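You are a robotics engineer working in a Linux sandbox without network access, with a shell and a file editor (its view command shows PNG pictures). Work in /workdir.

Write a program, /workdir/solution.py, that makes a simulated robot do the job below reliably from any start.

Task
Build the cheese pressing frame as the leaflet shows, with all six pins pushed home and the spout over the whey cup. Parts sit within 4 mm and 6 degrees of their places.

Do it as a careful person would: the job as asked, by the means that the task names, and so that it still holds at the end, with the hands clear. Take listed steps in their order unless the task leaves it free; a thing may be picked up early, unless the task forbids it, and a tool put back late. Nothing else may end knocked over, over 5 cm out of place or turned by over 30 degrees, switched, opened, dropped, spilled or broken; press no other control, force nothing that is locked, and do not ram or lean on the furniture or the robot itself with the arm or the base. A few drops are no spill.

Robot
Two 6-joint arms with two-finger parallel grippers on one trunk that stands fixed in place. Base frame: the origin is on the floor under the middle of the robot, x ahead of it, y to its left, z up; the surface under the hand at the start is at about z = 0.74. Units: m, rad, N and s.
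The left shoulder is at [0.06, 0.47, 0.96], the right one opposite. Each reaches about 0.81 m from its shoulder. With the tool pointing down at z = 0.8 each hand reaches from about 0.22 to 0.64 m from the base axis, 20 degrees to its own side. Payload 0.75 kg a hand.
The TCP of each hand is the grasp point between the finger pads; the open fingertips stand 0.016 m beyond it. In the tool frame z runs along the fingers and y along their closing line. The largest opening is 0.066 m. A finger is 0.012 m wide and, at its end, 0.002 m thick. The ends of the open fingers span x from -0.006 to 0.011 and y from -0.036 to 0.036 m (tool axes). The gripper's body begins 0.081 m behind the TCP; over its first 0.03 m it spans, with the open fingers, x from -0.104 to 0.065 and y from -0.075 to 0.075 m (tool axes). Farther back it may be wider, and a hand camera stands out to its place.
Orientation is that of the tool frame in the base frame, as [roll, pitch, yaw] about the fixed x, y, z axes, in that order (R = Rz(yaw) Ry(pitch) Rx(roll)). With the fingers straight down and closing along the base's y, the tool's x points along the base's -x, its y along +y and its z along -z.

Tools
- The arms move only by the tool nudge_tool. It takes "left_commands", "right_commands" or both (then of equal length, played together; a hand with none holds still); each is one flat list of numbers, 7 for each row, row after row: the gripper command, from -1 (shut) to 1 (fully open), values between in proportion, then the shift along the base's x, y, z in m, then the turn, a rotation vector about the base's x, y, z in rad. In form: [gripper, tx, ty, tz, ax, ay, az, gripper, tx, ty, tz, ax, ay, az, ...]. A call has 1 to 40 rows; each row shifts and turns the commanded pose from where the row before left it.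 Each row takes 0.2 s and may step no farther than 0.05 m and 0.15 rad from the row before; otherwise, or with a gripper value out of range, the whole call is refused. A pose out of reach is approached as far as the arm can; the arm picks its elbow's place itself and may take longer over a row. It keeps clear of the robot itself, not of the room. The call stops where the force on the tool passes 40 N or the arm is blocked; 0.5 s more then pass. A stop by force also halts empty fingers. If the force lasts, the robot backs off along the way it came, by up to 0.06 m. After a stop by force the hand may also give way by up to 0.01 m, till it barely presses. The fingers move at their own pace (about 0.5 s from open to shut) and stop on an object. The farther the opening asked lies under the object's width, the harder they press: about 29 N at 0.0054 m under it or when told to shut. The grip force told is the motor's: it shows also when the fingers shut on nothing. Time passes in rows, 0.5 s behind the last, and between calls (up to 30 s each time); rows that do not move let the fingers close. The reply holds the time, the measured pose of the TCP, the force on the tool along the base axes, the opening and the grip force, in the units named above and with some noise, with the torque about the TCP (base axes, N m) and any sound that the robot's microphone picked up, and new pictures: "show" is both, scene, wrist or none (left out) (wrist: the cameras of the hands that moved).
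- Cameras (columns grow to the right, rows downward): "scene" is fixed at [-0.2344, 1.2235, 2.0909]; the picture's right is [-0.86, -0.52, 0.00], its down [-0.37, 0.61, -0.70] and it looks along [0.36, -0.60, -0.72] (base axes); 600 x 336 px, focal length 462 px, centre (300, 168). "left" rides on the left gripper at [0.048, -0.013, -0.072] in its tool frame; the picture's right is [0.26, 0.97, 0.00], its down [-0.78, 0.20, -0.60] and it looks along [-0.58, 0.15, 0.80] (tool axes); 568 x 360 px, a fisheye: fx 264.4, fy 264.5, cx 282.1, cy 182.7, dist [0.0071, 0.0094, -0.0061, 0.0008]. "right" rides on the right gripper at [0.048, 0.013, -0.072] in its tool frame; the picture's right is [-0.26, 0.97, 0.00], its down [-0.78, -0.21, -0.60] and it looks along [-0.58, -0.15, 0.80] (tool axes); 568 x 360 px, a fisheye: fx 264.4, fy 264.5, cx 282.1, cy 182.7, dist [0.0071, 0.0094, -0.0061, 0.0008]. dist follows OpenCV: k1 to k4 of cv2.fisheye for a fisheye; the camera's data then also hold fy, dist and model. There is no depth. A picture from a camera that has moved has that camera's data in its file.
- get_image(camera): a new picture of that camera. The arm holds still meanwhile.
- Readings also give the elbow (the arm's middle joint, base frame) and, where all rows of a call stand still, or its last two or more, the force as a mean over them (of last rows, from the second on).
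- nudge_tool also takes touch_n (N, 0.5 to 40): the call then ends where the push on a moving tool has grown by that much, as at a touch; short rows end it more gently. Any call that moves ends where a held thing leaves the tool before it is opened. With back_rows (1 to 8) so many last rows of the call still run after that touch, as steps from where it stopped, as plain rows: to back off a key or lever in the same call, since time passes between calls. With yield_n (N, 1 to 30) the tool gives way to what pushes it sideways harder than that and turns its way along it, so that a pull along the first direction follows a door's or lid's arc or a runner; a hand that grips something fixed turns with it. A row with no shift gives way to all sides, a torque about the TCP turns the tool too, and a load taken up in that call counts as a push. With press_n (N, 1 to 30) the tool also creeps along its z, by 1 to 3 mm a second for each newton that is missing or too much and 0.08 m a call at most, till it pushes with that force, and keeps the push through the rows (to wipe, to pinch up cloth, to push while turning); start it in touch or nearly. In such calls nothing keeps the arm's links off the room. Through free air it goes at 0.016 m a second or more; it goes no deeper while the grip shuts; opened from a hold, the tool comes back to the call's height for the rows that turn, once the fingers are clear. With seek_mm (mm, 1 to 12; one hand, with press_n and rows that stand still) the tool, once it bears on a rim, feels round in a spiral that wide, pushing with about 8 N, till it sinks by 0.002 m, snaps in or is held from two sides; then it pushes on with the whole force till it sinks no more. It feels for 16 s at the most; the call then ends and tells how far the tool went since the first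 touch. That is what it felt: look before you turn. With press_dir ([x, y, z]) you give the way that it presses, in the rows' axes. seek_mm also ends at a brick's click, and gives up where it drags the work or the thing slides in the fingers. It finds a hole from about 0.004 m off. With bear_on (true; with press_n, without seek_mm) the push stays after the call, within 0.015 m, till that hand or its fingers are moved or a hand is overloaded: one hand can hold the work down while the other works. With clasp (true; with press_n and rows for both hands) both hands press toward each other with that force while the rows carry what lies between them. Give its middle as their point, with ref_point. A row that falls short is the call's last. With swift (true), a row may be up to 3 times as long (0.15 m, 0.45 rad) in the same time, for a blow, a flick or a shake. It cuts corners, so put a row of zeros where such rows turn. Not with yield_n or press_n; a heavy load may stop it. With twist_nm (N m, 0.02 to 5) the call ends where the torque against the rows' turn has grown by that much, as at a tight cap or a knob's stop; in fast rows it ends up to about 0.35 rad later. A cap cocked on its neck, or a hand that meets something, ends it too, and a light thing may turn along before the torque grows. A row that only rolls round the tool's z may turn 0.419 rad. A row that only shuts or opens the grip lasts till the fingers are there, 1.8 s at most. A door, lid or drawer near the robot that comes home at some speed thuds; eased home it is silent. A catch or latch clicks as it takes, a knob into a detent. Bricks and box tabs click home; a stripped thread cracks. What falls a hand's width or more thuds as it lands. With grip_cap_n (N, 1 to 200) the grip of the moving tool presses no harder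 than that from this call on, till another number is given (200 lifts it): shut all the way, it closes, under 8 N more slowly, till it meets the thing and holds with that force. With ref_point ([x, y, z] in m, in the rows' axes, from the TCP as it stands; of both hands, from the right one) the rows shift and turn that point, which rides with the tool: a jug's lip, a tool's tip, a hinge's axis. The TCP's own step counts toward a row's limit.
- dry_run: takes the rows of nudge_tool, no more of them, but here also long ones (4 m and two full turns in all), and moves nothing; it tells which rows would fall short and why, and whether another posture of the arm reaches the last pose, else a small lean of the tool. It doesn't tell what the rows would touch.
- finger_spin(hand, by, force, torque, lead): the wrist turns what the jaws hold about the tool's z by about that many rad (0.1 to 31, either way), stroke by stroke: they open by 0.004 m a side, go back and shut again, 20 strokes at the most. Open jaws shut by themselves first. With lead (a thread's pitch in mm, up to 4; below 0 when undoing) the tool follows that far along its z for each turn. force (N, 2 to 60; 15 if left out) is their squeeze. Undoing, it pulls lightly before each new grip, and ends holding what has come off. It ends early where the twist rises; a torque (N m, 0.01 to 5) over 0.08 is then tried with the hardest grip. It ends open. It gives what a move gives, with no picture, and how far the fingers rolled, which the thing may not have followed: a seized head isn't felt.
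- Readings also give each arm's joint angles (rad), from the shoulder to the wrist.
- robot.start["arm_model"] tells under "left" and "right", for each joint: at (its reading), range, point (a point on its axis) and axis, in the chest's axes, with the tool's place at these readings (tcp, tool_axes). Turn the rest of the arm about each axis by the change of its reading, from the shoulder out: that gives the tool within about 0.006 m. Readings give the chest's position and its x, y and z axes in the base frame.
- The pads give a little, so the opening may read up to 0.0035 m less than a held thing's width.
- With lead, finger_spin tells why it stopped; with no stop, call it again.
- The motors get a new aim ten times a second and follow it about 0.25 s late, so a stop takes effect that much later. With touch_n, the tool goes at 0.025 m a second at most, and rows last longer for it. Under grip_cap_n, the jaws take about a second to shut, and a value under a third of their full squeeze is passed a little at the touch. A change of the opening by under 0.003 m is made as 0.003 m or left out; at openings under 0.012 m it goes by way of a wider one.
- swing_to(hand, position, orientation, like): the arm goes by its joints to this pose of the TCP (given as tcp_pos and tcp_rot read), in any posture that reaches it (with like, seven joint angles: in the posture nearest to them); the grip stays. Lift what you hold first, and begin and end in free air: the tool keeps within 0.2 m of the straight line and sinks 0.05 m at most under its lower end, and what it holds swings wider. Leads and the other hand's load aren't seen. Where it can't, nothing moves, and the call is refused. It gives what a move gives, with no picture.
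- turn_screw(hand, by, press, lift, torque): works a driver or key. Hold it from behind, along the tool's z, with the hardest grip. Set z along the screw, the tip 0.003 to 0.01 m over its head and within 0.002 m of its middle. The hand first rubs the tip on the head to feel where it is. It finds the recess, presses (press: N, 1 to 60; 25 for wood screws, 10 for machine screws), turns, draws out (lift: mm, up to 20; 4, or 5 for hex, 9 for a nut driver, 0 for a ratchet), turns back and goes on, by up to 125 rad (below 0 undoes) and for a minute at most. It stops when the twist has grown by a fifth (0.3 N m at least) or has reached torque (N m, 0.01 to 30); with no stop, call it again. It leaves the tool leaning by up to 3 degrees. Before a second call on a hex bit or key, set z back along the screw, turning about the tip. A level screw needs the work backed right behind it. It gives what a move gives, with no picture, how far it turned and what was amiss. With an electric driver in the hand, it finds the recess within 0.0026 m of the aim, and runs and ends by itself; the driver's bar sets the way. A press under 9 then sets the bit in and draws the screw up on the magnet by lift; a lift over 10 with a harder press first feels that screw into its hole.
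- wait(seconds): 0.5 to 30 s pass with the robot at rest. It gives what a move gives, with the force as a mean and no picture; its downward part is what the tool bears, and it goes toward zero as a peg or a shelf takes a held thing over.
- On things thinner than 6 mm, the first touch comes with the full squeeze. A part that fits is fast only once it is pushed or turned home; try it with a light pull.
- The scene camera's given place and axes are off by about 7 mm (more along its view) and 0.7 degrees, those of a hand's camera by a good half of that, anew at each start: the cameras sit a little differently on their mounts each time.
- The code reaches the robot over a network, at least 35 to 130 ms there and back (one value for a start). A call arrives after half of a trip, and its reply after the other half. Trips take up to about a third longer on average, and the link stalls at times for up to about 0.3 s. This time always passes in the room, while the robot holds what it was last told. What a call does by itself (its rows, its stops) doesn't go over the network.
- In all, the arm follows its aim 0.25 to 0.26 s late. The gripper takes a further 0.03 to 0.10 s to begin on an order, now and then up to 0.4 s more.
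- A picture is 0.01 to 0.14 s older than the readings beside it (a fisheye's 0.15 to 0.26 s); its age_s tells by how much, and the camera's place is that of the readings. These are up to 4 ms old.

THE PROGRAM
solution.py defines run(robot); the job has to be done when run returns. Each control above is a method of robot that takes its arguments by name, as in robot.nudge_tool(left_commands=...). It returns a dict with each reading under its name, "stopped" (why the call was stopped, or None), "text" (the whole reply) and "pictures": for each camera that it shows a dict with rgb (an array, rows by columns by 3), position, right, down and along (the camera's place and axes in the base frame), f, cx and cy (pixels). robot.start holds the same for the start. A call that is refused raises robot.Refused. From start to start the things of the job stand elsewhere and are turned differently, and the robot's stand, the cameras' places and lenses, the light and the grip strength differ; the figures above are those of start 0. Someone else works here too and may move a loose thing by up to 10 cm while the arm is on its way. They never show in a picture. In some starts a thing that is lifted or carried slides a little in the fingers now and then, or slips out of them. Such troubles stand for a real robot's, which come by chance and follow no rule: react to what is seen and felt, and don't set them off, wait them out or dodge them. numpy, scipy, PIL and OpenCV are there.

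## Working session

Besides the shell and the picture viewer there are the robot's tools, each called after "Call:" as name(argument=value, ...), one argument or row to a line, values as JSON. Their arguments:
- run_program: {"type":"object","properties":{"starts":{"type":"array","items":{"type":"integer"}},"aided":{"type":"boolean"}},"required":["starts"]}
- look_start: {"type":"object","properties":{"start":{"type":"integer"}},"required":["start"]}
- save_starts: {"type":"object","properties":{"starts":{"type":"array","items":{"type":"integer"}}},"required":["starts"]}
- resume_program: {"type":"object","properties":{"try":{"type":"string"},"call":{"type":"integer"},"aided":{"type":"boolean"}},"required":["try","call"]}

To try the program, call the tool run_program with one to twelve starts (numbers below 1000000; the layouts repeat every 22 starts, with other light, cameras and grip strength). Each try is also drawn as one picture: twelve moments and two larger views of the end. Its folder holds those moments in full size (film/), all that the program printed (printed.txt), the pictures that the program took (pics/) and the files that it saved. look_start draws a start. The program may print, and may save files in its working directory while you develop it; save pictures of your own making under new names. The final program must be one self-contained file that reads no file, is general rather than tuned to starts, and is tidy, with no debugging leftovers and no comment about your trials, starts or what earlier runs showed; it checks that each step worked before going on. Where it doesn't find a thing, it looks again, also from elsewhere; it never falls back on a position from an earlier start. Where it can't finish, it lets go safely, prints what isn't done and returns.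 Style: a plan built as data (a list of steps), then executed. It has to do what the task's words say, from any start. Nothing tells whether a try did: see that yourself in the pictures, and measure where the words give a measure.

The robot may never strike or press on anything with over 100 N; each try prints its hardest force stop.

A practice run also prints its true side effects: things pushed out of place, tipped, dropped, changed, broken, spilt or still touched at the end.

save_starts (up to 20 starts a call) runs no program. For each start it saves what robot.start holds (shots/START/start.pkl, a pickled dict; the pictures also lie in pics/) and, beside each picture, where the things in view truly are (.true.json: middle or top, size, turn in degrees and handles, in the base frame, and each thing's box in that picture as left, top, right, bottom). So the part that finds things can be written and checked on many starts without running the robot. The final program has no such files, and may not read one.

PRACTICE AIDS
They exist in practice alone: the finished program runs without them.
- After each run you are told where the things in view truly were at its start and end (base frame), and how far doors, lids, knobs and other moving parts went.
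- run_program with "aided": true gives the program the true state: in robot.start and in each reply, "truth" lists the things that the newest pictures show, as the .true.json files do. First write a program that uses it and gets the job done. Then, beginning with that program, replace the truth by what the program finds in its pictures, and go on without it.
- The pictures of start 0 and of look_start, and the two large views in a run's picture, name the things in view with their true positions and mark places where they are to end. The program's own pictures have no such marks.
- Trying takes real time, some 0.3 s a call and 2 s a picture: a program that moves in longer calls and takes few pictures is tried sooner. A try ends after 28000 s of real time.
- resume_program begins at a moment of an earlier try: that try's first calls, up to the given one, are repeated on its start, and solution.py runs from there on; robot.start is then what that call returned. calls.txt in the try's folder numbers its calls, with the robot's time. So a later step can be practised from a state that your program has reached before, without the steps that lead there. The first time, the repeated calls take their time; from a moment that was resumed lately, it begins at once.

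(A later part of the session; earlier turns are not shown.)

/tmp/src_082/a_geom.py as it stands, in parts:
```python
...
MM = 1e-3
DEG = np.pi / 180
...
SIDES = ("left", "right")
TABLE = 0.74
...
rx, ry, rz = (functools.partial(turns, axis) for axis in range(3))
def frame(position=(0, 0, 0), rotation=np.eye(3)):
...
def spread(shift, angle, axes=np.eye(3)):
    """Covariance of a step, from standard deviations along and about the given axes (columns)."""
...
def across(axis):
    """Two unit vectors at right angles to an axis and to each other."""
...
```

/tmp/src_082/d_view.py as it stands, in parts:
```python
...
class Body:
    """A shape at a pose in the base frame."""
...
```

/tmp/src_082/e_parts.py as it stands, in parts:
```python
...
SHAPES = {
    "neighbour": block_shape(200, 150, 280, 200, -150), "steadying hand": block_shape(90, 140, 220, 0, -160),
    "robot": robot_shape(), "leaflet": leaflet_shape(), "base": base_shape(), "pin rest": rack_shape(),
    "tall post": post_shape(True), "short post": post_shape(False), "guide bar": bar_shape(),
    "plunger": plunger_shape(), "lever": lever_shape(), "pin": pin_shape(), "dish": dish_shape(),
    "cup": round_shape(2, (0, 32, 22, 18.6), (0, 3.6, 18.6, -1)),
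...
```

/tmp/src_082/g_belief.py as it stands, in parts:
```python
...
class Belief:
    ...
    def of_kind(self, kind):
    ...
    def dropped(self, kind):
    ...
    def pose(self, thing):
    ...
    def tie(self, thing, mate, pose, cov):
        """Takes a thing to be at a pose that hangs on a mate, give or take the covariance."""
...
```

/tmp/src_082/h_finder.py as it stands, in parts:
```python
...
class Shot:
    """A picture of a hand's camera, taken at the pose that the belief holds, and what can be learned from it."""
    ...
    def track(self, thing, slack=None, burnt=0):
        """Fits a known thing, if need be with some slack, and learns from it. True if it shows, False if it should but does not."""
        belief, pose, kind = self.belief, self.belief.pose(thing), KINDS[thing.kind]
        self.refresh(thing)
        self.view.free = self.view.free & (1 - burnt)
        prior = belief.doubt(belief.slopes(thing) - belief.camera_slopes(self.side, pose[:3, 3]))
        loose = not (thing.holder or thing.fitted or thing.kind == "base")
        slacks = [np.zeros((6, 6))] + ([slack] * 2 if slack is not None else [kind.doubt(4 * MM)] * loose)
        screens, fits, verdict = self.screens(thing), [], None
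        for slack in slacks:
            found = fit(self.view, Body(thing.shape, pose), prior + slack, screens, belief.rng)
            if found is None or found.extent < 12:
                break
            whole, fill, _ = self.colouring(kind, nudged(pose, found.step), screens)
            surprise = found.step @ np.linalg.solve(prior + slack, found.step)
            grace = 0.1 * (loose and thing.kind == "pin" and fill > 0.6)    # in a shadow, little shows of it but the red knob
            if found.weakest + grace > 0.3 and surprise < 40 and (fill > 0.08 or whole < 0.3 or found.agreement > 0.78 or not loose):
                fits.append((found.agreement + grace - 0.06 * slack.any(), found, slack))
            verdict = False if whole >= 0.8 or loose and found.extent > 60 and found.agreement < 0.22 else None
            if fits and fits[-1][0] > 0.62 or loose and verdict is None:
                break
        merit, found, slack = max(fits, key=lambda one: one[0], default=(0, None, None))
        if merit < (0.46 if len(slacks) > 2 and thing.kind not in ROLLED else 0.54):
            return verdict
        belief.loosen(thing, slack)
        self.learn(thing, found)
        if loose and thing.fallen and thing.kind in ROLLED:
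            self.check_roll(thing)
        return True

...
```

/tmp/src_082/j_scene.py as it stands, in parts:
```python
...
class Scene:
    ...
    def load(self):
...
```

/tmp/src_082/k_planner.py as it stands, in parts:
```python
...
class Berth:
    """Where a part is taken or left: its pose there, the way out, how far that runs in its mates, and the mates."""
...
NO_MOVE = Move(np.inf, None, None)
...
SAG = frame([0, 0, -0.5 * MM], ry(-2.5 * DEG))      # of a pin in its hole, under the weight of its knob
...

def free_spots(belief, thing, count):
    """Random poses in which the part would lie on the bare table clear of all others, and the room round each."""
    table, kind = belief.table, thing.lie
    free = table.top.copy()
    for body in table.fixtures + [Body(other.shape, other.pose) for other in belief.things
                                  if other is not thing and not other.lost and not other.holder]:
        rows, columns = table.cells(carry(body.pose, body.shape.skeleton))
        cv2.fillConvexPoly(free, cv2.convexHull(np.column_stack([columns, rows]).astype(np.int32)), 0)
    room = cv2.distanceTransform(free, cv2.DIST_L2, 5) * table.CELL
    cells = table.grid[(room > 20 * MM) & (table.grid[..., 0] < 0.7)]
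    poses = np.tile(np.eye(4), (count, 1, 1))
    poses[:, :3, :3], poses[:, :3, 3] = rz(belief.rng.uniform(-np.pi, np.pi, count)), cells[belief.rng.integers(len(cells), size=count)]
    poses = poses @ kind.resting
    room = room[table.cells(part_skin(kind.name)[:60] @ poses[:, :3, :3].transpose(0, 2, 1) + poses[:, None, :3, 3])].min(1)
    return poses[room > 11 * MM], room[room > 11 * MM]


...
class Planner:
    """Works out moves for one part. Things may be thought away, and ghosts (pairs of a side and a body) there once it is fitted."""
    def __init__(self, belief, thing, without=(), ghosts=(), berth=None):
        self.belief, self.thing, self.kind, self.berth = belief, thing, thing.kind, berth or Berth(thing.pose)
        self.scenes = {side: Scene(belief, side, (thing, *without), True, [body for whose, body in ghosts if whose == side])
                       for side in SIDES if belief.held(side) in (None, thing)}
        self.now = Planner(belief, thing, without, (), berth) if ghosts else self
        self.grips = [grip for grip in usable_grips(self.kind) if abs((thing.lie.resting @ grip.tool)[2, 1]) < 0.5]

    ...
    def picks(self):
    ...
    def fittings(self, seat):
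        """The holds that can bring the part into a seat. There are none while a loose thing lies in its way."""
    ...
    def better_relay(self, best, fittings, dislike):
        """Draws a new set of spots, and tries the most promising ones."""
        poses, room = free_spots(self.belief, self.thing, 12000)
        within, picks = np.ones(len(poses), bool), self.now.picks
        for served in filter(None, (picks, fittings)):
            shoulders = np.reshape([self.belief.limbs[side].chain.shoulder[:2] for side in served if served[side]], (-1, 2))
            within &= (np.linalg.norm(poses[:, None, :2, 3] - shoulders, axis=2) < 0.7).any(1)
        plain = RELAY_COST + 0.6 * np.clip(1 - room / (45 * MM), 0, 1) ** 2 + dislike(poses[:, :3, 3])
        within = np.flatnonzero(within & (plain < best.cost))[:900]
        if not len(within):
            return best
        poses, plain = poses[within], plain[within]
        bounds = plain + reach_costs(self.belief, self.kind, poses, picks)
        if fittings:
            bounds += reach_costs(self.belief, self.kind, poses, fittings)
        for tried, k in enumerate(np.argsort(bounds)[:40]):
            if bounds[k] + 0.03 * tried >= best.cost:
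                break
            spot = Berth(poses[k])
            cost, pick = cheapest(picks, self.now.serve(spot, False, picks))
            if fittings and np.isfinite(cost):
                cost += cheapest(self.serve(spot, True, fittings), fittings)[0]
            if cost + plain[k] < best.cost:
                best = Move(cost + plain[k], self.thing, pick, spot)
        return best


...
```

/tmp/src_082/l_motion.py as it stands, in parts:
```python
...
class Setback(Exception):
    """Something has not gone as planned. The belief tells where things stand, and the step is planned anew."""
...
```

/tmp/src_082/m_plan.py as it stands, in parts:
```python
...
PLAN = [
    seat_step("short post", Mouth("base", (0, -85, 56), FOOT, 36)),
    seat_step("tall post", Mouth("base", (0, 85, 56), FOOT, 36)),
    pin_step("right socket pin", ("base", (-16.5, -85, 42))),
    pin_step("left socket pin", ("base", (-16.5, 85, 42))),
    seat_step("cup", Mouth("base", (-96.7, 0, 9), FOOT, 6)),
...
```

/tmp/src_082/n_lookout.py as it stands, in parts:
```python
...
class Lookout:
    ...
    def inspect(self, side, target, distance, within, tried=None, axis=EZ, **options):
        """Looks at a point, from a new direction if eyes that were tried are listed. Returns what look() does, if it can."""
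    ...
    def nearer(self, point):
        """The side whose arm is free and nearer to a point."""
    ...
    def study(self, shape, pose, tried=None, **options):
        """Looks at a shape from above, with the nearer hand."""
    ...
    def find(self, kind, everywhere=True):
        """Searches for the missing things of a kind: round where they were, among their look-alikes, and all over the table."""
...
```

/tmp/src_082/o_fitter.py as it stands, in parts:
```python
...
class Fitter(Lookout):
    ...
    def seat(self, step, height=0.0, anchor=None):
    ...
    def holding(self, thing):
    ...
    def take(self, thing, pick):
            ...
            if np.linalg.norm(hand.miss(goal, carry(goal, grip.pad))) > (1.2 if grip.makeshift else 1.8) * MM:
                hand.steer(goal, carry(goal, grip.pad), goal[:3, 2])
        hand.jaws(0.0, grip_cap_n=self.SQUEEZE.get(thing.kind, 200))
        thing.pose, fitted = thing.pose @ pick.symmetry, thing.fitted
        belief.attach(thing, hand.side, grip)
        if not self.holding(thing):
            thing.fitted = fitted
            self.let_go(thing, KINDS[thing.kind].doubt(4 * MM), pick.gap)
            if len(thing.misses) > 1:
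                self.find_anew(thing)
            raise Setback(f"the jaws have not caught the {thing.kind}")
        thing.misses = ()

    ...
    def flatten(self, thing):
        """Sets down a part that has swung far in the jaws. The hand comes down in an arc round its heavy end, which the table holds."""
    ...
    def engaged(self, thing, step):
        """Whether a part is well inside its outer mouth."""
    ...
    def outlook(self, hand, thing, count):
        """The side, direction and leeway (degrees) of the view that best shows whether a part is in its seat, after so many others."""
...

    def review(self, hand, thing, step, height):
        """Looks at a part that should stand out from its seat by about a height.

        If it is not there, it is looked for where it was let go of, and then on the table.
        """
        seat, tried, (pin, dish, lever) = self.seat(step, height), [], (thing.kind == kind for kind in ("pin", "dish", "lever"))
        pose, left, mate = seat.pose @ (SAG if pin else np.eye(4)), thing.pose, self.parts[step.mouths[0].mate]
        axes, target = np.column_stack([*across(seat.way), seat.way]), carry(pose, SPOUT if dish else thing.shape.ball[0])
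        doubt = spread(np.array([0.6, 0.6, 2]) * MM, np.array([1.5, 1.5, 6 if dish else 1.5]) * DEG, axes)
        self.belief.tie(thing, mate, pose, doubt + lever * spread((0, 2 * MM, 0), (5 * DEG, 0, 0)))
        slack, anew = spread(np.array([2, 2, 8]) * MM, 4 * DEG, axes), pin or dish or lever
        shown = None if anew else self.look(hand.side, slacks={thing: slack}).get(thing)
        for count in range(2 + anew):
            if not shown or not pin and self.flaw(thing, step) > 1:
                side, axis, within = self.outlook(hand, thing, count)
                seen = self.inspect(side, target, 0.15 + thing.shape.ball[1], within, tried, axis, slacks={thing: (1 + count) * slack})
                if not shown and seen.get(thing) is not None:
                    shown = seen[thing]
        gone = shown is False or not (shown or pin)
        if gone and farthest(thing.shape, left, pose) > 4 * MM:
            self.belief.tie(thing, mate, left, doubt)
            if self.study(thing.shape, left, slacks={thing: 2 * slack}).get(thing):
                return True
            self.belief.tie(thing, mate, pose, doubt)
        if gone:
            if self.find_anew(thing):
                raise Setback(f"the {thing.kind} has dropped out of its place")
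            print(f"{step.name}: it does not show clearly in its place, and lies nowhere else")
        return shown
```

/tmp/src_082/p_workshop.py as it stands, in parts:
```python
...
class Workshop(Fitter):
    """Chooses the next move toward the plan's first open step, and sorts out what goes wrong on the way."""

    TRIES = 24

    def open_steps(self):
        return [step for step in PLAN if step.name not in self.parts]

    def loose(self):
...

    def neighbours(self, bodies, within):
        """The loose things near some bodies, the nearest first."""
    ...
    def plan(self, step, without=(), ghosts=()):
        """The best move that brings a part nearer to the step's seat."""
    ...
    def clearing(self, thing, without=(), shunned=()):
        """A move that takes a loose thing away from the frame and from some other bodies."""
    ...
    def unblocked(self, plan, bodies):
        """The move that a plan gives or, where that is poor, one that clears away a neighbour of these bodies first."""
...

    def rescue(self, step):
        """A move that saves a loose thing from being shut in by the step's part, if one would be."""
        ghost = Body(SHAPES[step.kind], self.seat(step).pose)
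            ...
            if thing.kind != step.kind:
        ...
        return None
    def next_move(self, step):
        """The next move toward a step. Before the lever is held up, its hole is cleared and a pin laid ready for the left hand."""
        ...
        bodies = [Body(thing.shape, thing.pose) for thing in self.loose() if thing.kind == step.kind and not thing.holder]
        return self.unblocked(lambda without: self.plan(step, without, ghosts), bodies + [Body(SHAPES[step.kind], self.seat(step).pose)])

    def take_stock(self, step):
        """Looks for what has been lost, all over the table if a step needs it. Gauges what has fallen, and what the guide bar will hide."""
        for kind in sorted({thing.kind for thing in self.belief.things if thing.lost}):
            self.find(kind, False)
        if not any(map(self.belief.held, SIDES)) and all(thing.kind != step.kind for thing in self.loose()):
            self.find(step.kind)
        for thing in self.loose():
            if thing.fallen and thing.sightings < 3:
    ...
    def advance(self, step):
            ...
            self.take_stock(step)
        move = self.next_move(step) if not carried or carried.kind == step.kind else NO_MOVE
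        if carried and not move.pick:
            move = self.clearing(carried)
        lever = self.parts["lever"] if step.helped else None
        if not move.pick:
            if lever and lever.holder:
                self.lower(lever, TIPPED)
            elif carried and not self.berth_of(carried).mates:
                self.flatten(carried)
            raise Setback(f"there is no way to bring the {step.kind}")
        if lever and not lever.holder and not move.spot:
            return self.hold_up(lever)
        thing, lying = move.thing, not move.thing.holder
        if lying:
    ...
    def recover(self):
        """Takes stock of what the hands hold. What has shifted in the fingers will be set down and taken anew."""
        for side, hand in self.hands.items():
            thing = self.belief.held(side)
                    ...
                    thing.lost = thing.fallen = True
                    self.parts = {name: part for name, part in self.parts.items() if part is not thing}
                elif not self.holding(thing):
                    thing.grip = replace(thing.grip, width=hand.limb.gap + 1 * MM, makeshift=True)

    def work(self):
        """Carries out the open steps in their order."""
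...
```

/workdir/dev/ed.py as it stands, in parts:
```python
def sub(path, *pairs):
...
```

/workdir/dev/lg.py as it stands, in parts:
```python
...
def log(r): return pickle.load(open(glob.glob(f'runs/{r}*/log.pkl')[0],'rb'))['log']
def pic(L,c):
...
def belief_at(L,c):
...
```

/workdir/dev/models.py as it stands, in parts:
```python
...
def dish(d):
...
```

View /workdir/v/a.png

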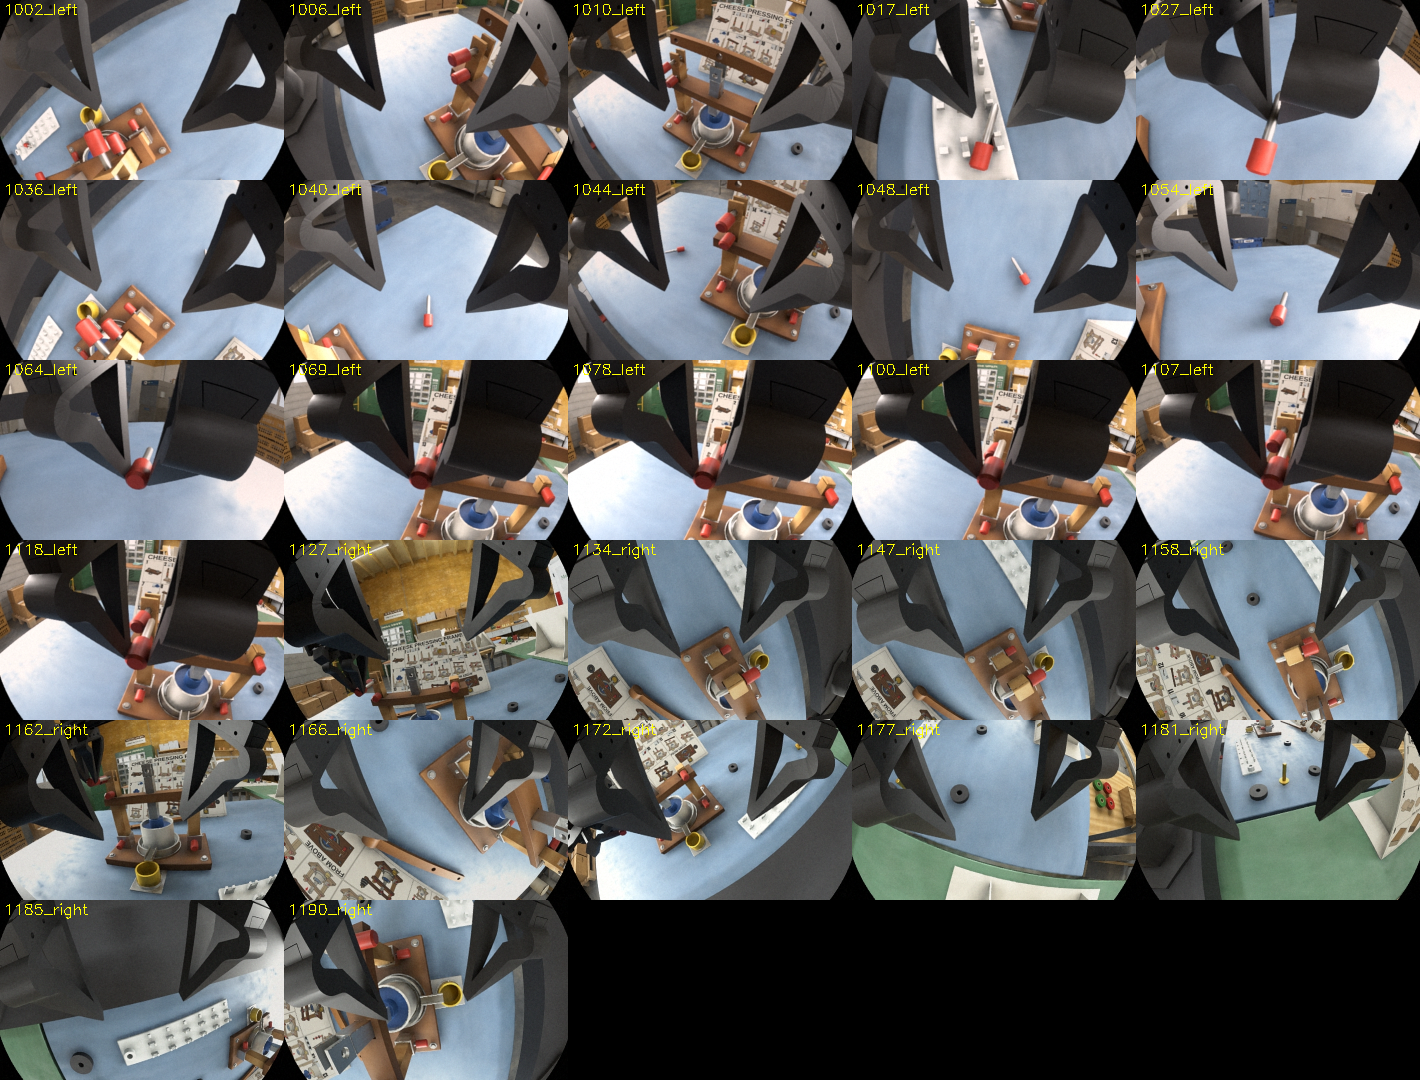

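```bash
cd /workdir/dev; cat > /tmp/d1.py <<'E'
import sys; sys.path.insert(0,'/workdir/dev')
from lg import *
st=pickle.load(open('shots/220/start.pkl','rb')); print({k:v for k,v in st.items() if k.startswith('chest')})
d=pickle.load(open(glob.glob('runs/067_start66/log.pkl')[0],'rb')); L=d['log'][:1]; ck=d['ck'][236]; print({k:v for k,v in L[0]['start'].items() if k.startswith('chest')})
for k in st:
    if k.startswith('chest'): L[0]['start'][k]=st[k]
pickle.dump((L,ck),open('/tmp/d220.pkl','wb'))
shop=belief_at(L,ck); dish=shop.belief.of_kind('dish')[0]
print([(t.kind,np.round(t.pose[:2,3],3).tolist()) for t in shop.loose()])
dish.pose=frame([.558,-.0316,dish.pose[2,3]],rz(205*DEG))
step=shop.open_steps()[0]; p=Planner(shop.belief,dish); f=shop.fittings(p,step)
print({s:len(v) for s,v in f.items()},{s:len(v) for s,v in p.picks.items()})
t=time.time(); m=shop.next_move(step); print(m.cost,m.thing and m.thing.kind,m.spot and m.spot.pose[:3,3],time.time()-t)
E
timeout 170 python /tmp/d1.py; sed -n '/def tie/,/def settle/p' ../src/g_belief.py | head -60; sed -n '/def add/,/def tie/p' ../src/g_belief.py | head -70
```

```text
{'chest position': [-0.0002, 0.0001, 0.9599], 'chest axes': [[1.0, 0.0, 0.0], [0.0, 1.0, 0.0], [0.0, 0.0, 1.0]]}
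{'chest position': [-0.0001, -0.0001, 0.9599], 'chest axes': [[1.0, -0.0004, 0.0], [0.0004, 1.0, 0.0], [0.0, 0.0, 1.0]]}
[('middling weight', [0.365, 0.063]), ('lever', [0.622, 0.205]), ('plunger', [0.309, 0.495]), ('guide bar', [0.441, 0.451]), ('pin', [0.281, -0.002]), ('dish', [0.587, -0.11]), ('mould', [0.633, -0.349]), ('large weight', [0.446, -0.13]), ('pin', [0.402, -0.238]), ('peg', [0.399, -0.356]), ('pin', [0.489, -0.349]), ('pin', [0.43, -0.296]), ('small weight', [0.287, -0.342]), ('follower', [0.46, -0.013])]
{'left': 39, 'right': 0} {'left': 0, 'right': 106}
7.991086306985125 follower [0.4 0.7 0.7] 7.589400291442871
    def tie(self, thing, mate, pose, cov):
        """Takes a thing to be at a pose that hangs on a mate, give or take the covariance."""
        self.restate(thing, pose, self.slopes(mate, pose[:3, 3]), cov)

    def settle(self):
    def add(self, kind, pose, cov):
        """Enters a thing that has been found. It takes the place of the nearest lost one of its kind."""
        lost = [thing for thing in self.things if thing.kind == kind and thing.lost]
        if not lost:
            self.things.append(Thing(kind, pose, self._claim(cov)))
            return self.things[-1]
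        thing = min(lost, key=lambda thing: np.linalg.norm(thing.pose[:3, 3] - pose[:3, 3]))
        thing.lost, thing.fitted, thing.sightings = False, False, 0
        self.restate(thing, pose, np.zeros((6, len(self.cov))), cov)
        return thing

    def known(self):
        return [thing for thing in self.things if not thing.lost]

    def of_kind(self, kind):
        return [thing for thing in self.known() if thing.kind == kind]

    def missing(self, kind):
        return KINDS[kind].count - len(self.of_kind(kind))

    def dropped(self, kind):
        return any(thing.kind == kind and thing.lost and thing.fallen for thing in self.things)

    def occupied(self, kind, pose, others=()):
        """Whether a thing at this pose would lie deep in a known one."""
        core = carry(pose, KINDS[kind].core)
        bodies = [Body(thing.shape, self.pose(thing)) for thing in self.things
                  if not thing.lost and not (thing.kind in FIXED and kind in ("pin", "peg"))]
        for body in bodies + self.table.fixtures + list(others):
            distances = body.shape.distance(carry(inverse(body.pose), core))
            if (distances < 0).mean() > 0.25 or distances.min() < -6 * MM:
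                return True
        return False

    def pose(self, thing):
        return self.limbs[thing.holder].tool() @ thing.pose if thing.holder else thing.pose

    def camera(self, side):
        return self.limbs[side].tool() @ self.limbs[side].mount

    def hand_bodies(self, side):
        limb = self.limbs[side]
        return [Body(finger_shape(limb.gap), limb.tool()), Body(PALM, limb.tool())]

    # Slopes tell how a pose (as a step in the base frame) depends on the whole state.

    def tool_slopes(self, side, point=None):
        limb = self.limbs[side]
        slopes = np.zeros((6, len(self.cov)))
        slopes[:, limb.slots[0]], slopes[:, limb.slots[1]] = limb.chain.jacobian(limb.joints + limb.offsets), np.eye(6)
        return slopes if point is None else leverage(limb.tool()[:3, 3], point) @ slopes

    def camera_slopes(self, side, point):
        limb, slopes = self.limbs[side], self.tool_slopes(side, point)
        slopes[:, limb.slots[2]] = leverage(self.camera(side)[:3, 3], point) @ both(limb.tool()[:3, :3])
        return slopes

    def slopes(self, thing, point=None):
        origin = self.pose(thing)[:3, 3]
        slopes = self.tool_slopes(thing.holder, origin) if thing.holder else np.zeros((6, len(self.cov)))
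        slopes[:, thing.slot] = both(self.limbs[thing.holder].tool()[:3, :3]) if thing.holder else np.eye(6)
        return slopes if point is None else leverage(origin, point) @ slopes

    def doubt(self, slopes):
        return slopes @ self.cov @ slopes.T + spread(0.02 * MM, 0.02 * DEG)

    def absorb(self, slopes, information, pull, floor=FLOOR):
        """Takes in a measurement of the step that the slopes describe, trusting it no better than the floor."""
        damping = np.linalg.inv(np.eye(6) + information @ floor)
        information, pull = damping @ information, damping @ pull
```

```bash
cd /workdir; python /tmp/sh.py 082_start207 880 1004 1 v/a.png 0.42; grep -n "def \|class " src/g_belief.py | tr '\n' ' '
```

```text
19
6:class Thing: 20:    def shape(self): 24:    def lie(self): 32:class Limb: 39:    def __init__(self, side, start, claim): 48:    def read(self, reply): 57:    def tool(self): 62:class Table: 67:    def __init__(self): 73:    def place_fixtures(self, base): 84:    def outline(self, things): 92:        def widened(span, shares): 105:    def cells(self, points): 110:class Belief: 115:    def __init__(self, start): 121:    def _claim(self, cov): 127:    def add(self, kind, pose, cov): 138:    def known(self): 141:    def of_kind(self, kind): 144:    def missing(self, kind): 147:    def dropped(self, kind): 150:    def occupied(self, kind, pose, others=()): 161:    def pose(self, thing): 164:    def camera(self, side): 167:    def hand_bodies(self, side): 173:    def tool_slopes(self, side, point=None): 179:    def camera_slopes(self, side, point): 184:    def slopes(self, thing, point=None): 190:    def doubt(self, slopes): 193:    def absorb(self, slopes, information, pull, floor=FLOOR): 209:    def restate(self, thing, pose, slopes, cov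): 216:    def loosen(self, thing, cov): 221:    def attach(self, thing, side, grip): 236:    def detach(self, thing, cov): 241:    def tie(self, thing, mate, pose, cov): 245:    def settle(self): 258:    def held(self, side): 261:    def read(self, reply): 
```

View /workdir/v/a.png

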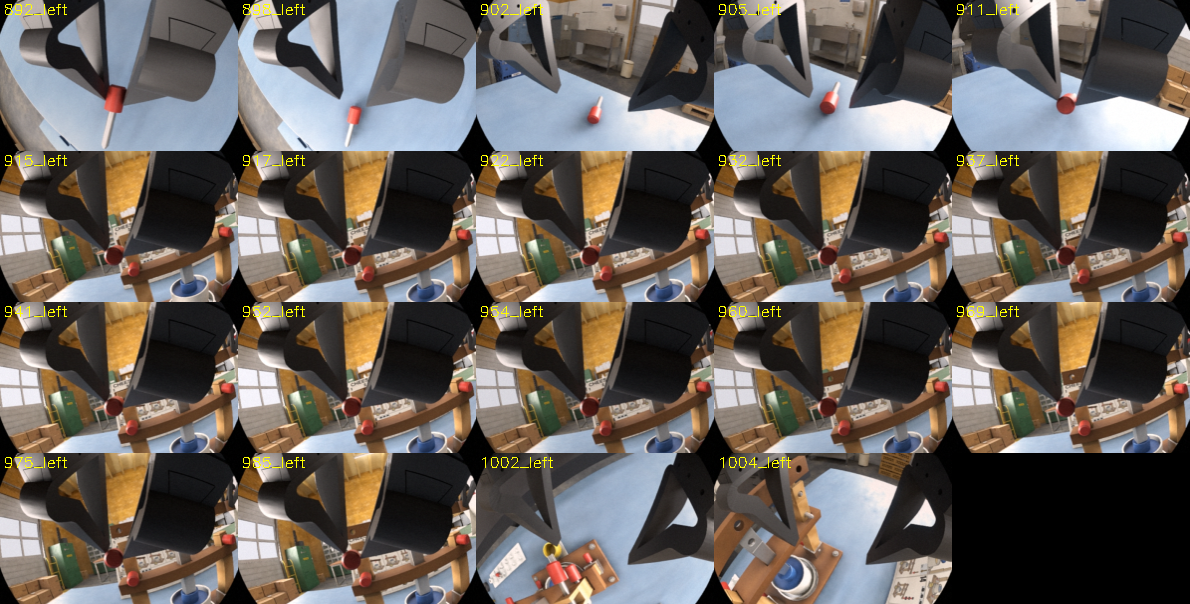

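```bash
cd /workdir; cat > /tmp/e.py <<'E'
import sys; sys.path.insert(0,'/workdir/dev')
from ed import sub
sub('src/k_planner.py',
'''def free_spots(belief, thing, count):
    """Random poses in which the part would lie on the bare table clear of all others, and the room round each."""''',
'''def free_spots(belief, thing, without, count):
    """Random poses in which the part would lie on the bare table clear of all but some others, and the room round each."""''',
'''                                  if other is not thing and not other.lost and not other.holder]:''',
'''                                  if other not in (thing, *without) and not other.lost and not other.holder]:''',
'''        self.belief, self.thing, self.kind, self.berth = belief, thing, thing.kind, berth or Berth(thing.pose)
''','''        self.belief, self.thing, self.kind, self.without = belief, thing, thing.kind, without
        self.berth = berth or Berth(thing.pose)
''',
'''free_spots(self.belief, self.thing, 12000)''','''free_spots(self.belief, self.thing, self.without, 12000)''')
sub('src/p_workshop.py',
'''    TRIES = 24
''','''    TRIES = 24
    MIDDLE = Body(SHAPES["dish"], frame([0.4, 0, TABLE]))       # both arms reach it
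''',
'''    def rescue(self, step):''','''    def make_room(self, step):
        """A move that clears the middle of the table, where parts are passed from one arm to the other."""
        things = [thing for thing in self.neighbours([self.MIDDLE], 0.14) if thing.kind != step.kind]
        moves = (self.clearing(thing, shunned=[self.MIDDLE]) for thing in things)
        return next((move for move in moves if move.pick), NO_MOVE)

    def rescue(self, step):''',
'''        return self.unblocked(lambda without: self.plan(step, without, ghosts), bodies + [Body(SHAPES[step.kind], self.seat(step).pose)])
''','''        move = self.unblocked(lambda without: self.plan(step, without, ghosts), bodies + [Body(SHAPES[step.kind], self.seat(step).pose)])
        return move if move.pick or not bodies or any(map(self.belief.held, SIDES)) else self.make_room(step)
''',
'''        for kind in sorted({thing.kind for thing in self.belief.things if thing.lost}):
            self.find(kind, False)
''','''        for kind in sorted({thing.kind for thing in self.belief.things if thing.lost}):
            self.find(kind, False)
        if step.kind == "pin" and self.belief.dropped("pin"):
            self.find_in_hole(next(thing for thing in self.belief.things if thing.kind == "pin" and thing.lost), step)
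''',
'''        move = self.next_move(step) if not carried or carried.kind == step.kind else NO_MOVE
        if carried and not move.pick:
            move = self.clearing(carried)
        lever = self.parts["lever"] if step.helped else None
''','''        lever = self.parts["lever"] if step.helped else None
        useless = carried and (carried.kind != step.kind or lever and lever.misses)
        move = NO_MOVE if useless else self.next_move(step)
        if carried and not move.pick:
            move = self.clearing(carried)
''',
'''                self.flatten(carried)
            raise Setback(f"there is no way''','''                self.flatten(carried)
            elif not carried:
                for thing in [thing for thing in self.loose() if thing.kind == step.kind][:2]:
                    self.study(thing.shape, thing.pose)
            raise Setback(f"there is no way''',
'''        """Takes stock of what the hands hold. What has shifted in the fingers will be set down and taken anew."""
''','''        """Takes stock of the parts. What has shifted in the fingers will be set down and taken anew, and what has come off refitted."""
''',
'''                    self.parts = {name: part for name, part in self.parts.items() if part is not thing}
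                elif not self.holding(thing):
                    thing.grip = replace(thing.grip, width=hand.limb.gap + 1 * MM, makeshift=True)
''','''                elif not self.holding(thing):
                    thing.grip = replace(thing.grip, width=hand.limb.gap + 1 * MM, makeshift=True)
        self.parts = {name: part for name, part in self.parts.items() if part.fitted or part.holder or part.kind == "base"}
''')
sub('src/o_fitter.py',
'''    def review(self, hand, thing, step, height):''','''    def find_in_hole(self, pin, step):
        """Looks whether a lost pin has stayed behind in a step's hole."""
        mate, supposed, tried = self.parts[step.mouths[0].mate], pin.pose, []
        hand, axes = self.hands[self.nearer(self.seat(step).pose[:3, 3])], np.column_stack([*across(step.way), step.way])
        doubt, slack = (spread(np.array(wide) * MM, tilt * DEG, axes) for wide, tilt in (((0.6, 0.6, 2), 1.5), ((1, 1, 7), 4)))
        for count, height in itertools.product((0, 1), np.array([17, 5, 28]) * MM):
            pose, (side, axis, within) = self.seat(step, height).pose @ SAG, self.outlook(hand, pin, count)
            self.belief.tie(pin, mate, pose, doubt)
            pin.lost, pin.fitted = False, True
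            try:
                seen = self.inspect(side, pose[:3, 3], 0.18, within, None, axis, slacks={pin: slack})
            finally:
                pin.lost, pin.fitted = True, False
            if seen.get(pin) and self.engaged(pin, step):
                pin.lost, pin.fitted, pin.fallen = False, True, False
                return
        pin.pose = supposed

    def review(self, hand, thing, step, height):''')
E
python /tmp/e.py; sed -n 6,31p src/g_belief.py; sed -n 205,260p src/g_belief.py; grep -n "def across" -A8 src/a_geom.py; grep -n "def spread" -A8 src/a_geom.py; grep -n "class Body" -B1 -A6 src/*.py; awk 'length>140' src/*.py
```

```text
class Thing:
    """A part. Its pose is in the base frame, or in the tool's frame while a hand holds it. A fitted one rests on its mates."""
    kind: str
    pose: np.ndarray
    slot: slice
    holder: str = None
    grip: object = None
    fitted: bool = False
    lost: bool = False
    fallen: bool = False    # once it has, it may lie tilted or on another side
    sightings: int = 0
    misses: tuple = ()      # the holds that have been tried in vain since it was last picked up

    @property
    def shape(self):
        return SHAPES[self.kind]

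    @property
    def lie(self):
        """How it lies on the table, or would if it were set down."""
        if self.kind == "peg" and abs(self.pose[2, 2]) < 0.7:
            return TOPPLED
        rolled = self.kind in ROLLED and abs(self.pose[1, 1] if self.holder else self.pose[2, 0]) > 0.7
        return (ROLLED if rolled else KINDS)[self.kind]


            limb.mount = nudged(limb.mount, change[limb.slots[2]])
        for thing in self.things:
            thing.pose = nudged(thing.pose, change[thing.slot])

    def restate(self, thing, pose, slopes, cov):
        """Gives a thing a new pose that hangs on the state by the slopes, with some doubt of its own."""
        rows = slopes @ self.cov
        self.cov[thing.slot, :], self.cov[:, thing.slot] = rows, rows.T
        self.cov[thing.slot, thing.slot] = rows @ slopes.T + cov
        thing.pose = pose

    def loosen(self, thing, cov):
        """Adds doubt, given in the base frame, to a thing's pose."""
        axes = both(self.limbs[thing.holder].tool()[:3, :3]) if thing.holder else np.eye(6)
        self.cov[thing.slot, thing.slot] += axes.T @ cov @ axes

    def attach(self, thing, side, grip):
        """The jaws have shut on a thing: they centre it and line it up with their pads."""
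        tool = self.limbs[side].tool()
        slopes = both(tool[:3, :3].T) @ (self.slopes(thing) - self.tool_slopes(side, thing.pose[:3, 3]))
        pose, nominal = inverse(tool) @ thing.pose, inverse(grip.tool)
        back = leverage(grip.pad, pose[:3, 3])
        shaken = spread(np.array([0.5, 3, 0.5]) * MM, np.array([12 if grip.makeshift else 4, 1.2, 4]) * DEG)
        self.restate(thing, pose, slopes, back @ shaken @ back.T)
        thing.holder, thing.grip, thing.fitted = side, grip, False
        slopes = np.zeros((6, len(self.cov)))
        slopes[:, thing.slot] = np.linalg.inv(back)
        firm = (0 if grip.makeshift else 1) / ((4 if thing.kind == "dish" else 1.2) * DEG) ** 2
        information = np.diag([0, 1 / (0.5 * MM) ** 2, 0, firm, 0, firm])
        self.absorb(slopes, information, information @ slopes[:, thing.slot] @ step_to(pose, nominal))

    def detach(self, thing, cov):
        pose, slopes = self.pose(thing), self.slopes(thing)
        thing.holder = None
        self.restate(thing, pose, slopes, cov)

    def tie(self, thing, mate, pose, cov):
        """Takes a thing to be at a pose that hangs on a mate, give or take the covariance."""
        self.restate(thing, pose, self.slopes(mate, pose[:3, 3]), cov)

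    def settle(self):
        """What may lie tilted still does not lie in the table. A pin's roll does not show, so it is taken to lie level."""
        for thing in self.known():
            if (thing.kind == "pin" or thing.fallen) and not (thing.holder or thing.fitted):
                if thing.kind == "pin" and abs(thing.pose[2, 0]) < 0.9:
                    along, beside = thing.pose[:3, 0], unit(np.cross(EZ, thing.pose[:3, 0]))
                    thing.pose = frame(thing.pose[:3, 3], np.column_stack([along, beside, np.cross(along, beside)]))
                points = carry(thing.pose, thing.shape.skeleton)
                lowest = points[np.argmin(points[:, 2])]
                if lowest[2] < TABLE - 0.3 * MM:
                    information = np.diag([0, 0, 1 / (0.5 * MM) ** 2, 0, 0, 0])
                    self.absorb(self.slopes(thing, lowest), information, information[2] * (TABLE - lowest[2]))

    def held(self, side):
        return next((thing for thing in self.things if thing.holder == side), None)

112:def across(axis):
113-    """Two unit vectors at right angles to an axis and to each other."""
114-    first = unit(np.cross(axis, EX if abs(axis[0]) < 0.9 else EY))
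115-    return first, np.cross(axis, first)
116-
117-
118-def other_side(side):
119-    return SIDES[1 - SIDES.index(side)]
120-
92:def spread(shift, angle, axes=np.eye(3)):
93-    """Covariance of a step, from standard deviations along and about the given axes (columns)."""
94-    cov = np.zeros((6, 6))
95-    cov[:3, :3] = axes @ np.diag(np.broadcast_to(shift, 3) ** 2) @ axes.T
96-    cov[3:, 3:] = axes @ np.diag(np.broadcast_to(angle, 3) ** 2) @ axes.T
97-    return cov
98-
99-
100-def leverage(origin, point):
src/d_view.py-93-@dataclass(eq=False)
src/d_view.py:94:class Body:
src/d_view.py-95-    """A shape at a pose in the base frame."""
src/d_view.py-96-    shape: Shape
src/d_view.py-97-    pose: np.ndarray
src/d_view.py-98-
src/d_view.py-99-
src/d_view.py-100-@dataclass
```

```bash
cd /workdir; cat > /tmp/e.py <<'E'
import sys; sys.path.insert(0,'/workdir/dev')
from ed import sub
sub('src/h_finder.py',
'''            if found.weakest + grace > 0.3 and surprise < 40 and (fill > 0.08 or whole < 0.3 or found.agreement > 0.78 or not loose):
''','''            coloured = fill > 0.08 or whole < 0.3 or found.agreement > 0.78 or not loose and thing.sightings
            if found.weakest + grace > 0.3 and surprise < 40 and coloured:
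''')
sub('src/o_fitter.py',
'''            pin.lost, pin.fitted = False, True
            try:''','''            pin.lost, pin.fitted, pin.sightings = False, True, 0
            try:''',
'''            if len(thing.misses) > 1:
''','''            if len(thing.misses) % 3 == 2:
''')
E
python /tmp/e.py; cd dev; cat > /tmp/d2.py <<'E'
import sys; sys.path.insert(0,'/workdir/dev')
from lg import *
L,ck=pickle.load(open('/tmp/d220.pkl','rb'))
def flow(pose,n=6,force=False):
    shop=belief_at(L,ck); dish=shop.belief.of_kind('dish')[0]
    if pose is not None: dish.pose=frame([*pose[:2],dish.pose[2,3]],rz(pose[2]*DEG))
    step=shop.open_steps()[0]
    for i in range(n):
        t=time.time(); m=shop.make_room(step) if force and i==0 else shop.next_move(step)
        print(' ',round(m.cost,1),m.thing and m.thing.kind,m.pick and m.pick.side,m.spot and np.round(m.spot.pose[:2,3],3),round(time.time()-t),flush=True)
        if not m.spot: break
        m.thing.pose=m.spot.pose
for a in (((.558,-.0316,205),6,True),(None,),((.558,-.0316,205),)): print(a); flow(*a)
E
cat > /tmp/d3.py <<'E'
import sys; sys.path.insert(0,'/workdir/dev')
from lg import *
# pin-in-hole: with real pictures of pins just let go of (positives), and of holes still empty (negatives)
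for run in ('081_start42','081_start91','081_start126'):
    L=log(run); says=[e for e in L if e['kind']=='say']; pos=neg=fp=tp=0
    snaps=[e for e in L if e['kind']=='snap' and e['before']]
    name=None; items=[]
    for e in L:
        if e['kind']=='say' and e['text'].startswith('==== STEP'): name=e['text'][10:].split(' call')[0]
        if e['kind']=='snap' and name and 'pin' in name and not any(t[3] and t[0]=='pin' for t in e['things']): items.append((name,e))
    for name,e in items[::2]:
        step=next(s for s in PLAN if s.name==name); shop=belief_at(L,e['call']); seat=shop.seat(step)
        cam=e['camera']; 
        if np.linalg.norm(cam[:3,3]-seat.pose[:3,3])>0.3: continue
        pins=shop.belief.of_kind('pin'); inside=[p for p in pins if p not in shop.parts.values() and shop.engaged(p,step)]
        free=inside or [p for p in pins if p not in shop.parts.values()]
        if not free or name in shop.parts: continue
        pin=free[0]; p=pic(L,e['call']); pin.lost=pin.fallen=True; n=[0]
        def inspect(side,*a,slacks=None,**k):
            n[0]+=1
            return {pin:Shot(shop.belief,e['side'],p).track(pin,slacks[pin])} if n[0]<=3 else {}
        shop.inspect=inspect; shop.find_in_hole(pin,step)
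        if inside: pos+=1; tp+=not pin.lost
        else: neg+=1; fp+=not pin.lost
        if bool(inside)==pin.lost: print(run,name,e['call'],'inside' if inside else 'FALSE POSITIVE',flush=True)
    print(run,'found',tp,'of',pos,'false',fp,'of',neg,flush=True)
E
timeout 200 python /tmp/d2.py > /tmp/d2.txt 2>&1 & timeout 200 python /tmp/d3.py; wait; cat /tmp/d2.txt
```

```text
081_start42 found 8 of 8 false 0 of 6
081_start91 found 5 of 5 false 0 of 8
081_start126 left bar pin 536 inside
081_start126 pivot pin 675 FALSE POSITIVE
081_start126 found 3 of 4 false 1 of 7
((0.558, -0.0316, 205), 6, True)
  1.8 follower left [0.5 0.6] 5
  3.7 dish right [ 0.4 -0. ] 4
  1.8 dish left None 6
(None,)
  7.2 dish right [ 0.6 -0. ] 5
  4.7 middling weight right [ 0.5 -0.3] 11
  6.0 large weight right [ 0.3 -0.4] 6
  2.9 dish right [0.3 0.1] 1
  1.0 dish left None 2
((0.558, -0.0316, 205),)
  4.6 middling weight right [ 0.5 -0.3] 9
  2.9 dish right [0.3 0.1] 2
  0.9 dish left None 3
```

```bash
cd /workdir/dev; cat > /tmp/d4.py <<'E'
import sys; sys.path.insert(0,'/workdir/dev')
from lg import *
_c=Shot.colouring; LAST=[]
def col(self,kind,pose,screens):
    r=_c(self,kind,pose,screens); LAST.append(np.round(r,2).tolist()); return r
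Shot.colouring=col
_l=Shot.learn
def learn(self,thing,found): LAST.append(('agree',round(float(found.agreement),2),round(float(found.weakest),2),round(float(found.extent)))); _l(self,thing,found)
Shot.learn=learn
for run in sys.argv[1:]:
    L=log(run); name=None; items=[]; pos=neg=0
    for e in L:
        if e['kind']=='say' and e['text'].startswith('==== STEP'): name=e['text'][10:].split(' call')[0]
        if e['kind']=='snap' and name and 'pin' in name and not any(t[3] and t[0]=='pin' for t in e['things']): items.append((name,e))
    for name,e in items:
        step=next(s for s in PLAN if s.name==name); shop=belief_at(L,e['call']); seat=shop.seat(step)
        if np.linalg.norm(e['camera'][:3,3]-seat.pose[:3,3])>0.3: continue
        pins=shop.belief.of_kind('pin'); inside=[p for p in pins if p not in shop.parts.values() and shop.engaged(p,step)]
        free=inside or [p for p in pins if p not in shop.parts.values()]
        if not free or name in shop.parts: continue
        pin=free[0]; p=pic(L,e['call']); pin.lost=pin.fallen=True; n=[0]; LAST.clear()
        def inspect(side,*a,slacks=None,**k):
            n[0]+=1
            return {pin:Shot(shop.belief,e['side'],p).track(pin,slacks[pin])} if n[0]<=3 else {}
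        shop.inspect=inspect; shop.find_in_hole(pin,step); neg+=not inside
        if inside or not pin.lost: print(run[4:],name[:9],e['call'],'in' if inside else 'EMPTY',not pin.lost,LAST[-2:],flush=True)
    print('empty',neg)
E
timeout 250 python /tmp/d4.py 081_start126 081_start43 > /tmp/a.txt & timeout 250 python /tmp/d4.py 081_start84 081_start102 > /tmp/b.txt; wait; cat /tmp/a.txt /tmp/b.txt | cut -c1-110; python lg.py 081_start126 675 raw
```

```text
start126 right soc 161 in True [[1.0, 0.52, 0.0], ('agree', 0.81, 0.67, 37)]
start126 left sock 206 in True [[0.72, 0.63, 0.0], ('agree', 0.77, 0.51, 25)]
start126 right bar 500 in True [[0.8, 0.66, 0.0], ('agree', 0.87, 0.84, 41)]
start126 left bar  532 in True [[0.57, 0.5, 0.0], ('agree', 0.83, 0.76, 39)]
start126 left bar  536 in False []
start126 left bar  549 in True [[1.0, 0.64, 0.0], ('agree', 0.71, 0.62, 54)]
start126 pivot pin 675 EMPTY True [[1.0, 0.07, 0.0], ('agree', 0.47, 0.47, 62)]
start126 pivot pin 715 in True [[1.0, 0.48, 0.01], ('agree', 0.77, 0.66, 54)]
start126 pivot pin 719 in True [[0.35, 0.24, 0.01], ('agree', 0.58, 0.58, 33)]
start126 pivot pin 733 in True [[1.0, 0.06, 0.02], ('agree', 0.79, 0.75, 54)]
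start126 plunger p 799 in True [[1.0, 0.69, 0.02], ('agree', 0.74, 0.66, 52)]
empty 12
start43 right soc 152 in True [[1.0, 0.78, 0.0], ('agree', 0.7, 0.68, 47)]
start43 left sock 186 in True [[0.85, 0.71, 0.0], ('agree', 0.54, 0.36, 35)]
start43 left sock 191 in False []
start43 left sock 205 in True [[0.9, 0.77, 0.0], ('agree', 0.63, 0.33, 26)]
start43 right bar 503 in True [[0.8, 0.9, 0.0], ('agree', 0.58, 0.39, 41)]
start43 right bar 507 in False []
start43 right bar 520 in True [[1.0, 0.88, 0.0], ('agree', 0.78, 0.75, 50)]
start43 left bar  552 in True [[0.65, 0.81, 0.0], ('agree', 0.83, 0.82, 38)]
start43 pivot pin 767 in True [[1.0, 0.81, 0.02], ('agree', 0.75, 0.73, 60)]
start43 pivot pin 771 in False []
start43 pivot pin 784 in True [[1.0, 0.83, 0.02], ('agree', 0.75, 0.73, 51)]
start43 plunger p 851 in True [[1.0, 0.86, 0.35], ('agree', 0.74, 0.7, 50)]
empty 14
start84 right soc 146 in True [[0.98, 0.76, 0.0], ('agree', 0.7, 0.53, 34)]
start84 left sock 185 in True [[1.0, 0.74, 0.0], ('agree', 0.82, 0.82, 43)]
start84 left sock 189 in True [[0.99, 0.71, 0.0], ('agree', 0.72, 0.72, 77)]
start84 left sock 202 in True [[1.0, 0.81, 0.0], ('agree', 0.76, 0.75, 50)]
start84 right bar 493 in True [[0.98, 0.87, 0.0], ('agree', 0.54, 0.32, 48)]
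start84 right bar 497 in False []
start84 right bar 510 in True [[0.98, 0.95, 0.0], ('agree', 0.86, 0.85, 47)]
start84 right bar 514 in False []
start84 right bar 527 in True [[1.0, 0.92, 0.0], ('agree', 0.86, 0.77, 47)]
start84 right bar 531 in False []
start84 right bar 544 in True [[0.98, 0.82, 0.0], ('agree', 0.89, 0.89, 40)]
start84 left bar  578 in True [[0.57, 0.92, 0.0], ('agree', 0.85, 0.82, 36)]
start84 pivot pin 740 in True [[1.0, 0.95, 0.0], ('agree', 0.85, 0.83, 53)]
start84 pivot pin 744 in False []
start84 pivot pin 757 in True [[1.0, 0.92, 0.02], ('agree', 0.75, 0.74, 55)]
start84 plunger p 799 in True [[1.0, 0.73, 0.08], ('agree', 0.78, 0.67, 56)]
empty 14
start102 right soc 155 EMPTY True [[0.21, 0.0, 0.0], ('agree', 0.58, 0.58, 17)]
start102 right soc 183 in True [[1.0, 0.75, 0.0], ('agree', 0.76, 0.72, 40)]
start102 left sock 218 in True [[0.72, 0.75, 0.0], ('agree', 0.64, 0.31, 24)]
start102 right bar 538 in True [[1.0, 0.77, 0.0], ('agree', 0.68, 0.48, 55)]
start102 right bar 542 in True [[0.75, 0.8, 0.02], ('agree', 0.78, 0.78, 79)]
start102 right bar 555 in True [[1.0, 0.79, 0.0], ('agree', 0.69, 0.5, 54)]
start102 left bar  614 in True [[0.98, 0.79, 0.0], ('agree', 0.8, 0.74, 46)]
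start102 pivot pin 817 in True [[1.0, 0.93, 0.01], ('agree', 0.78, 0.76, 59)]
start102 plunger p 885 in True [[1.0, 0.81, 0.02], ('agree', 0.85, 0.81, 47)]
empty 17
```

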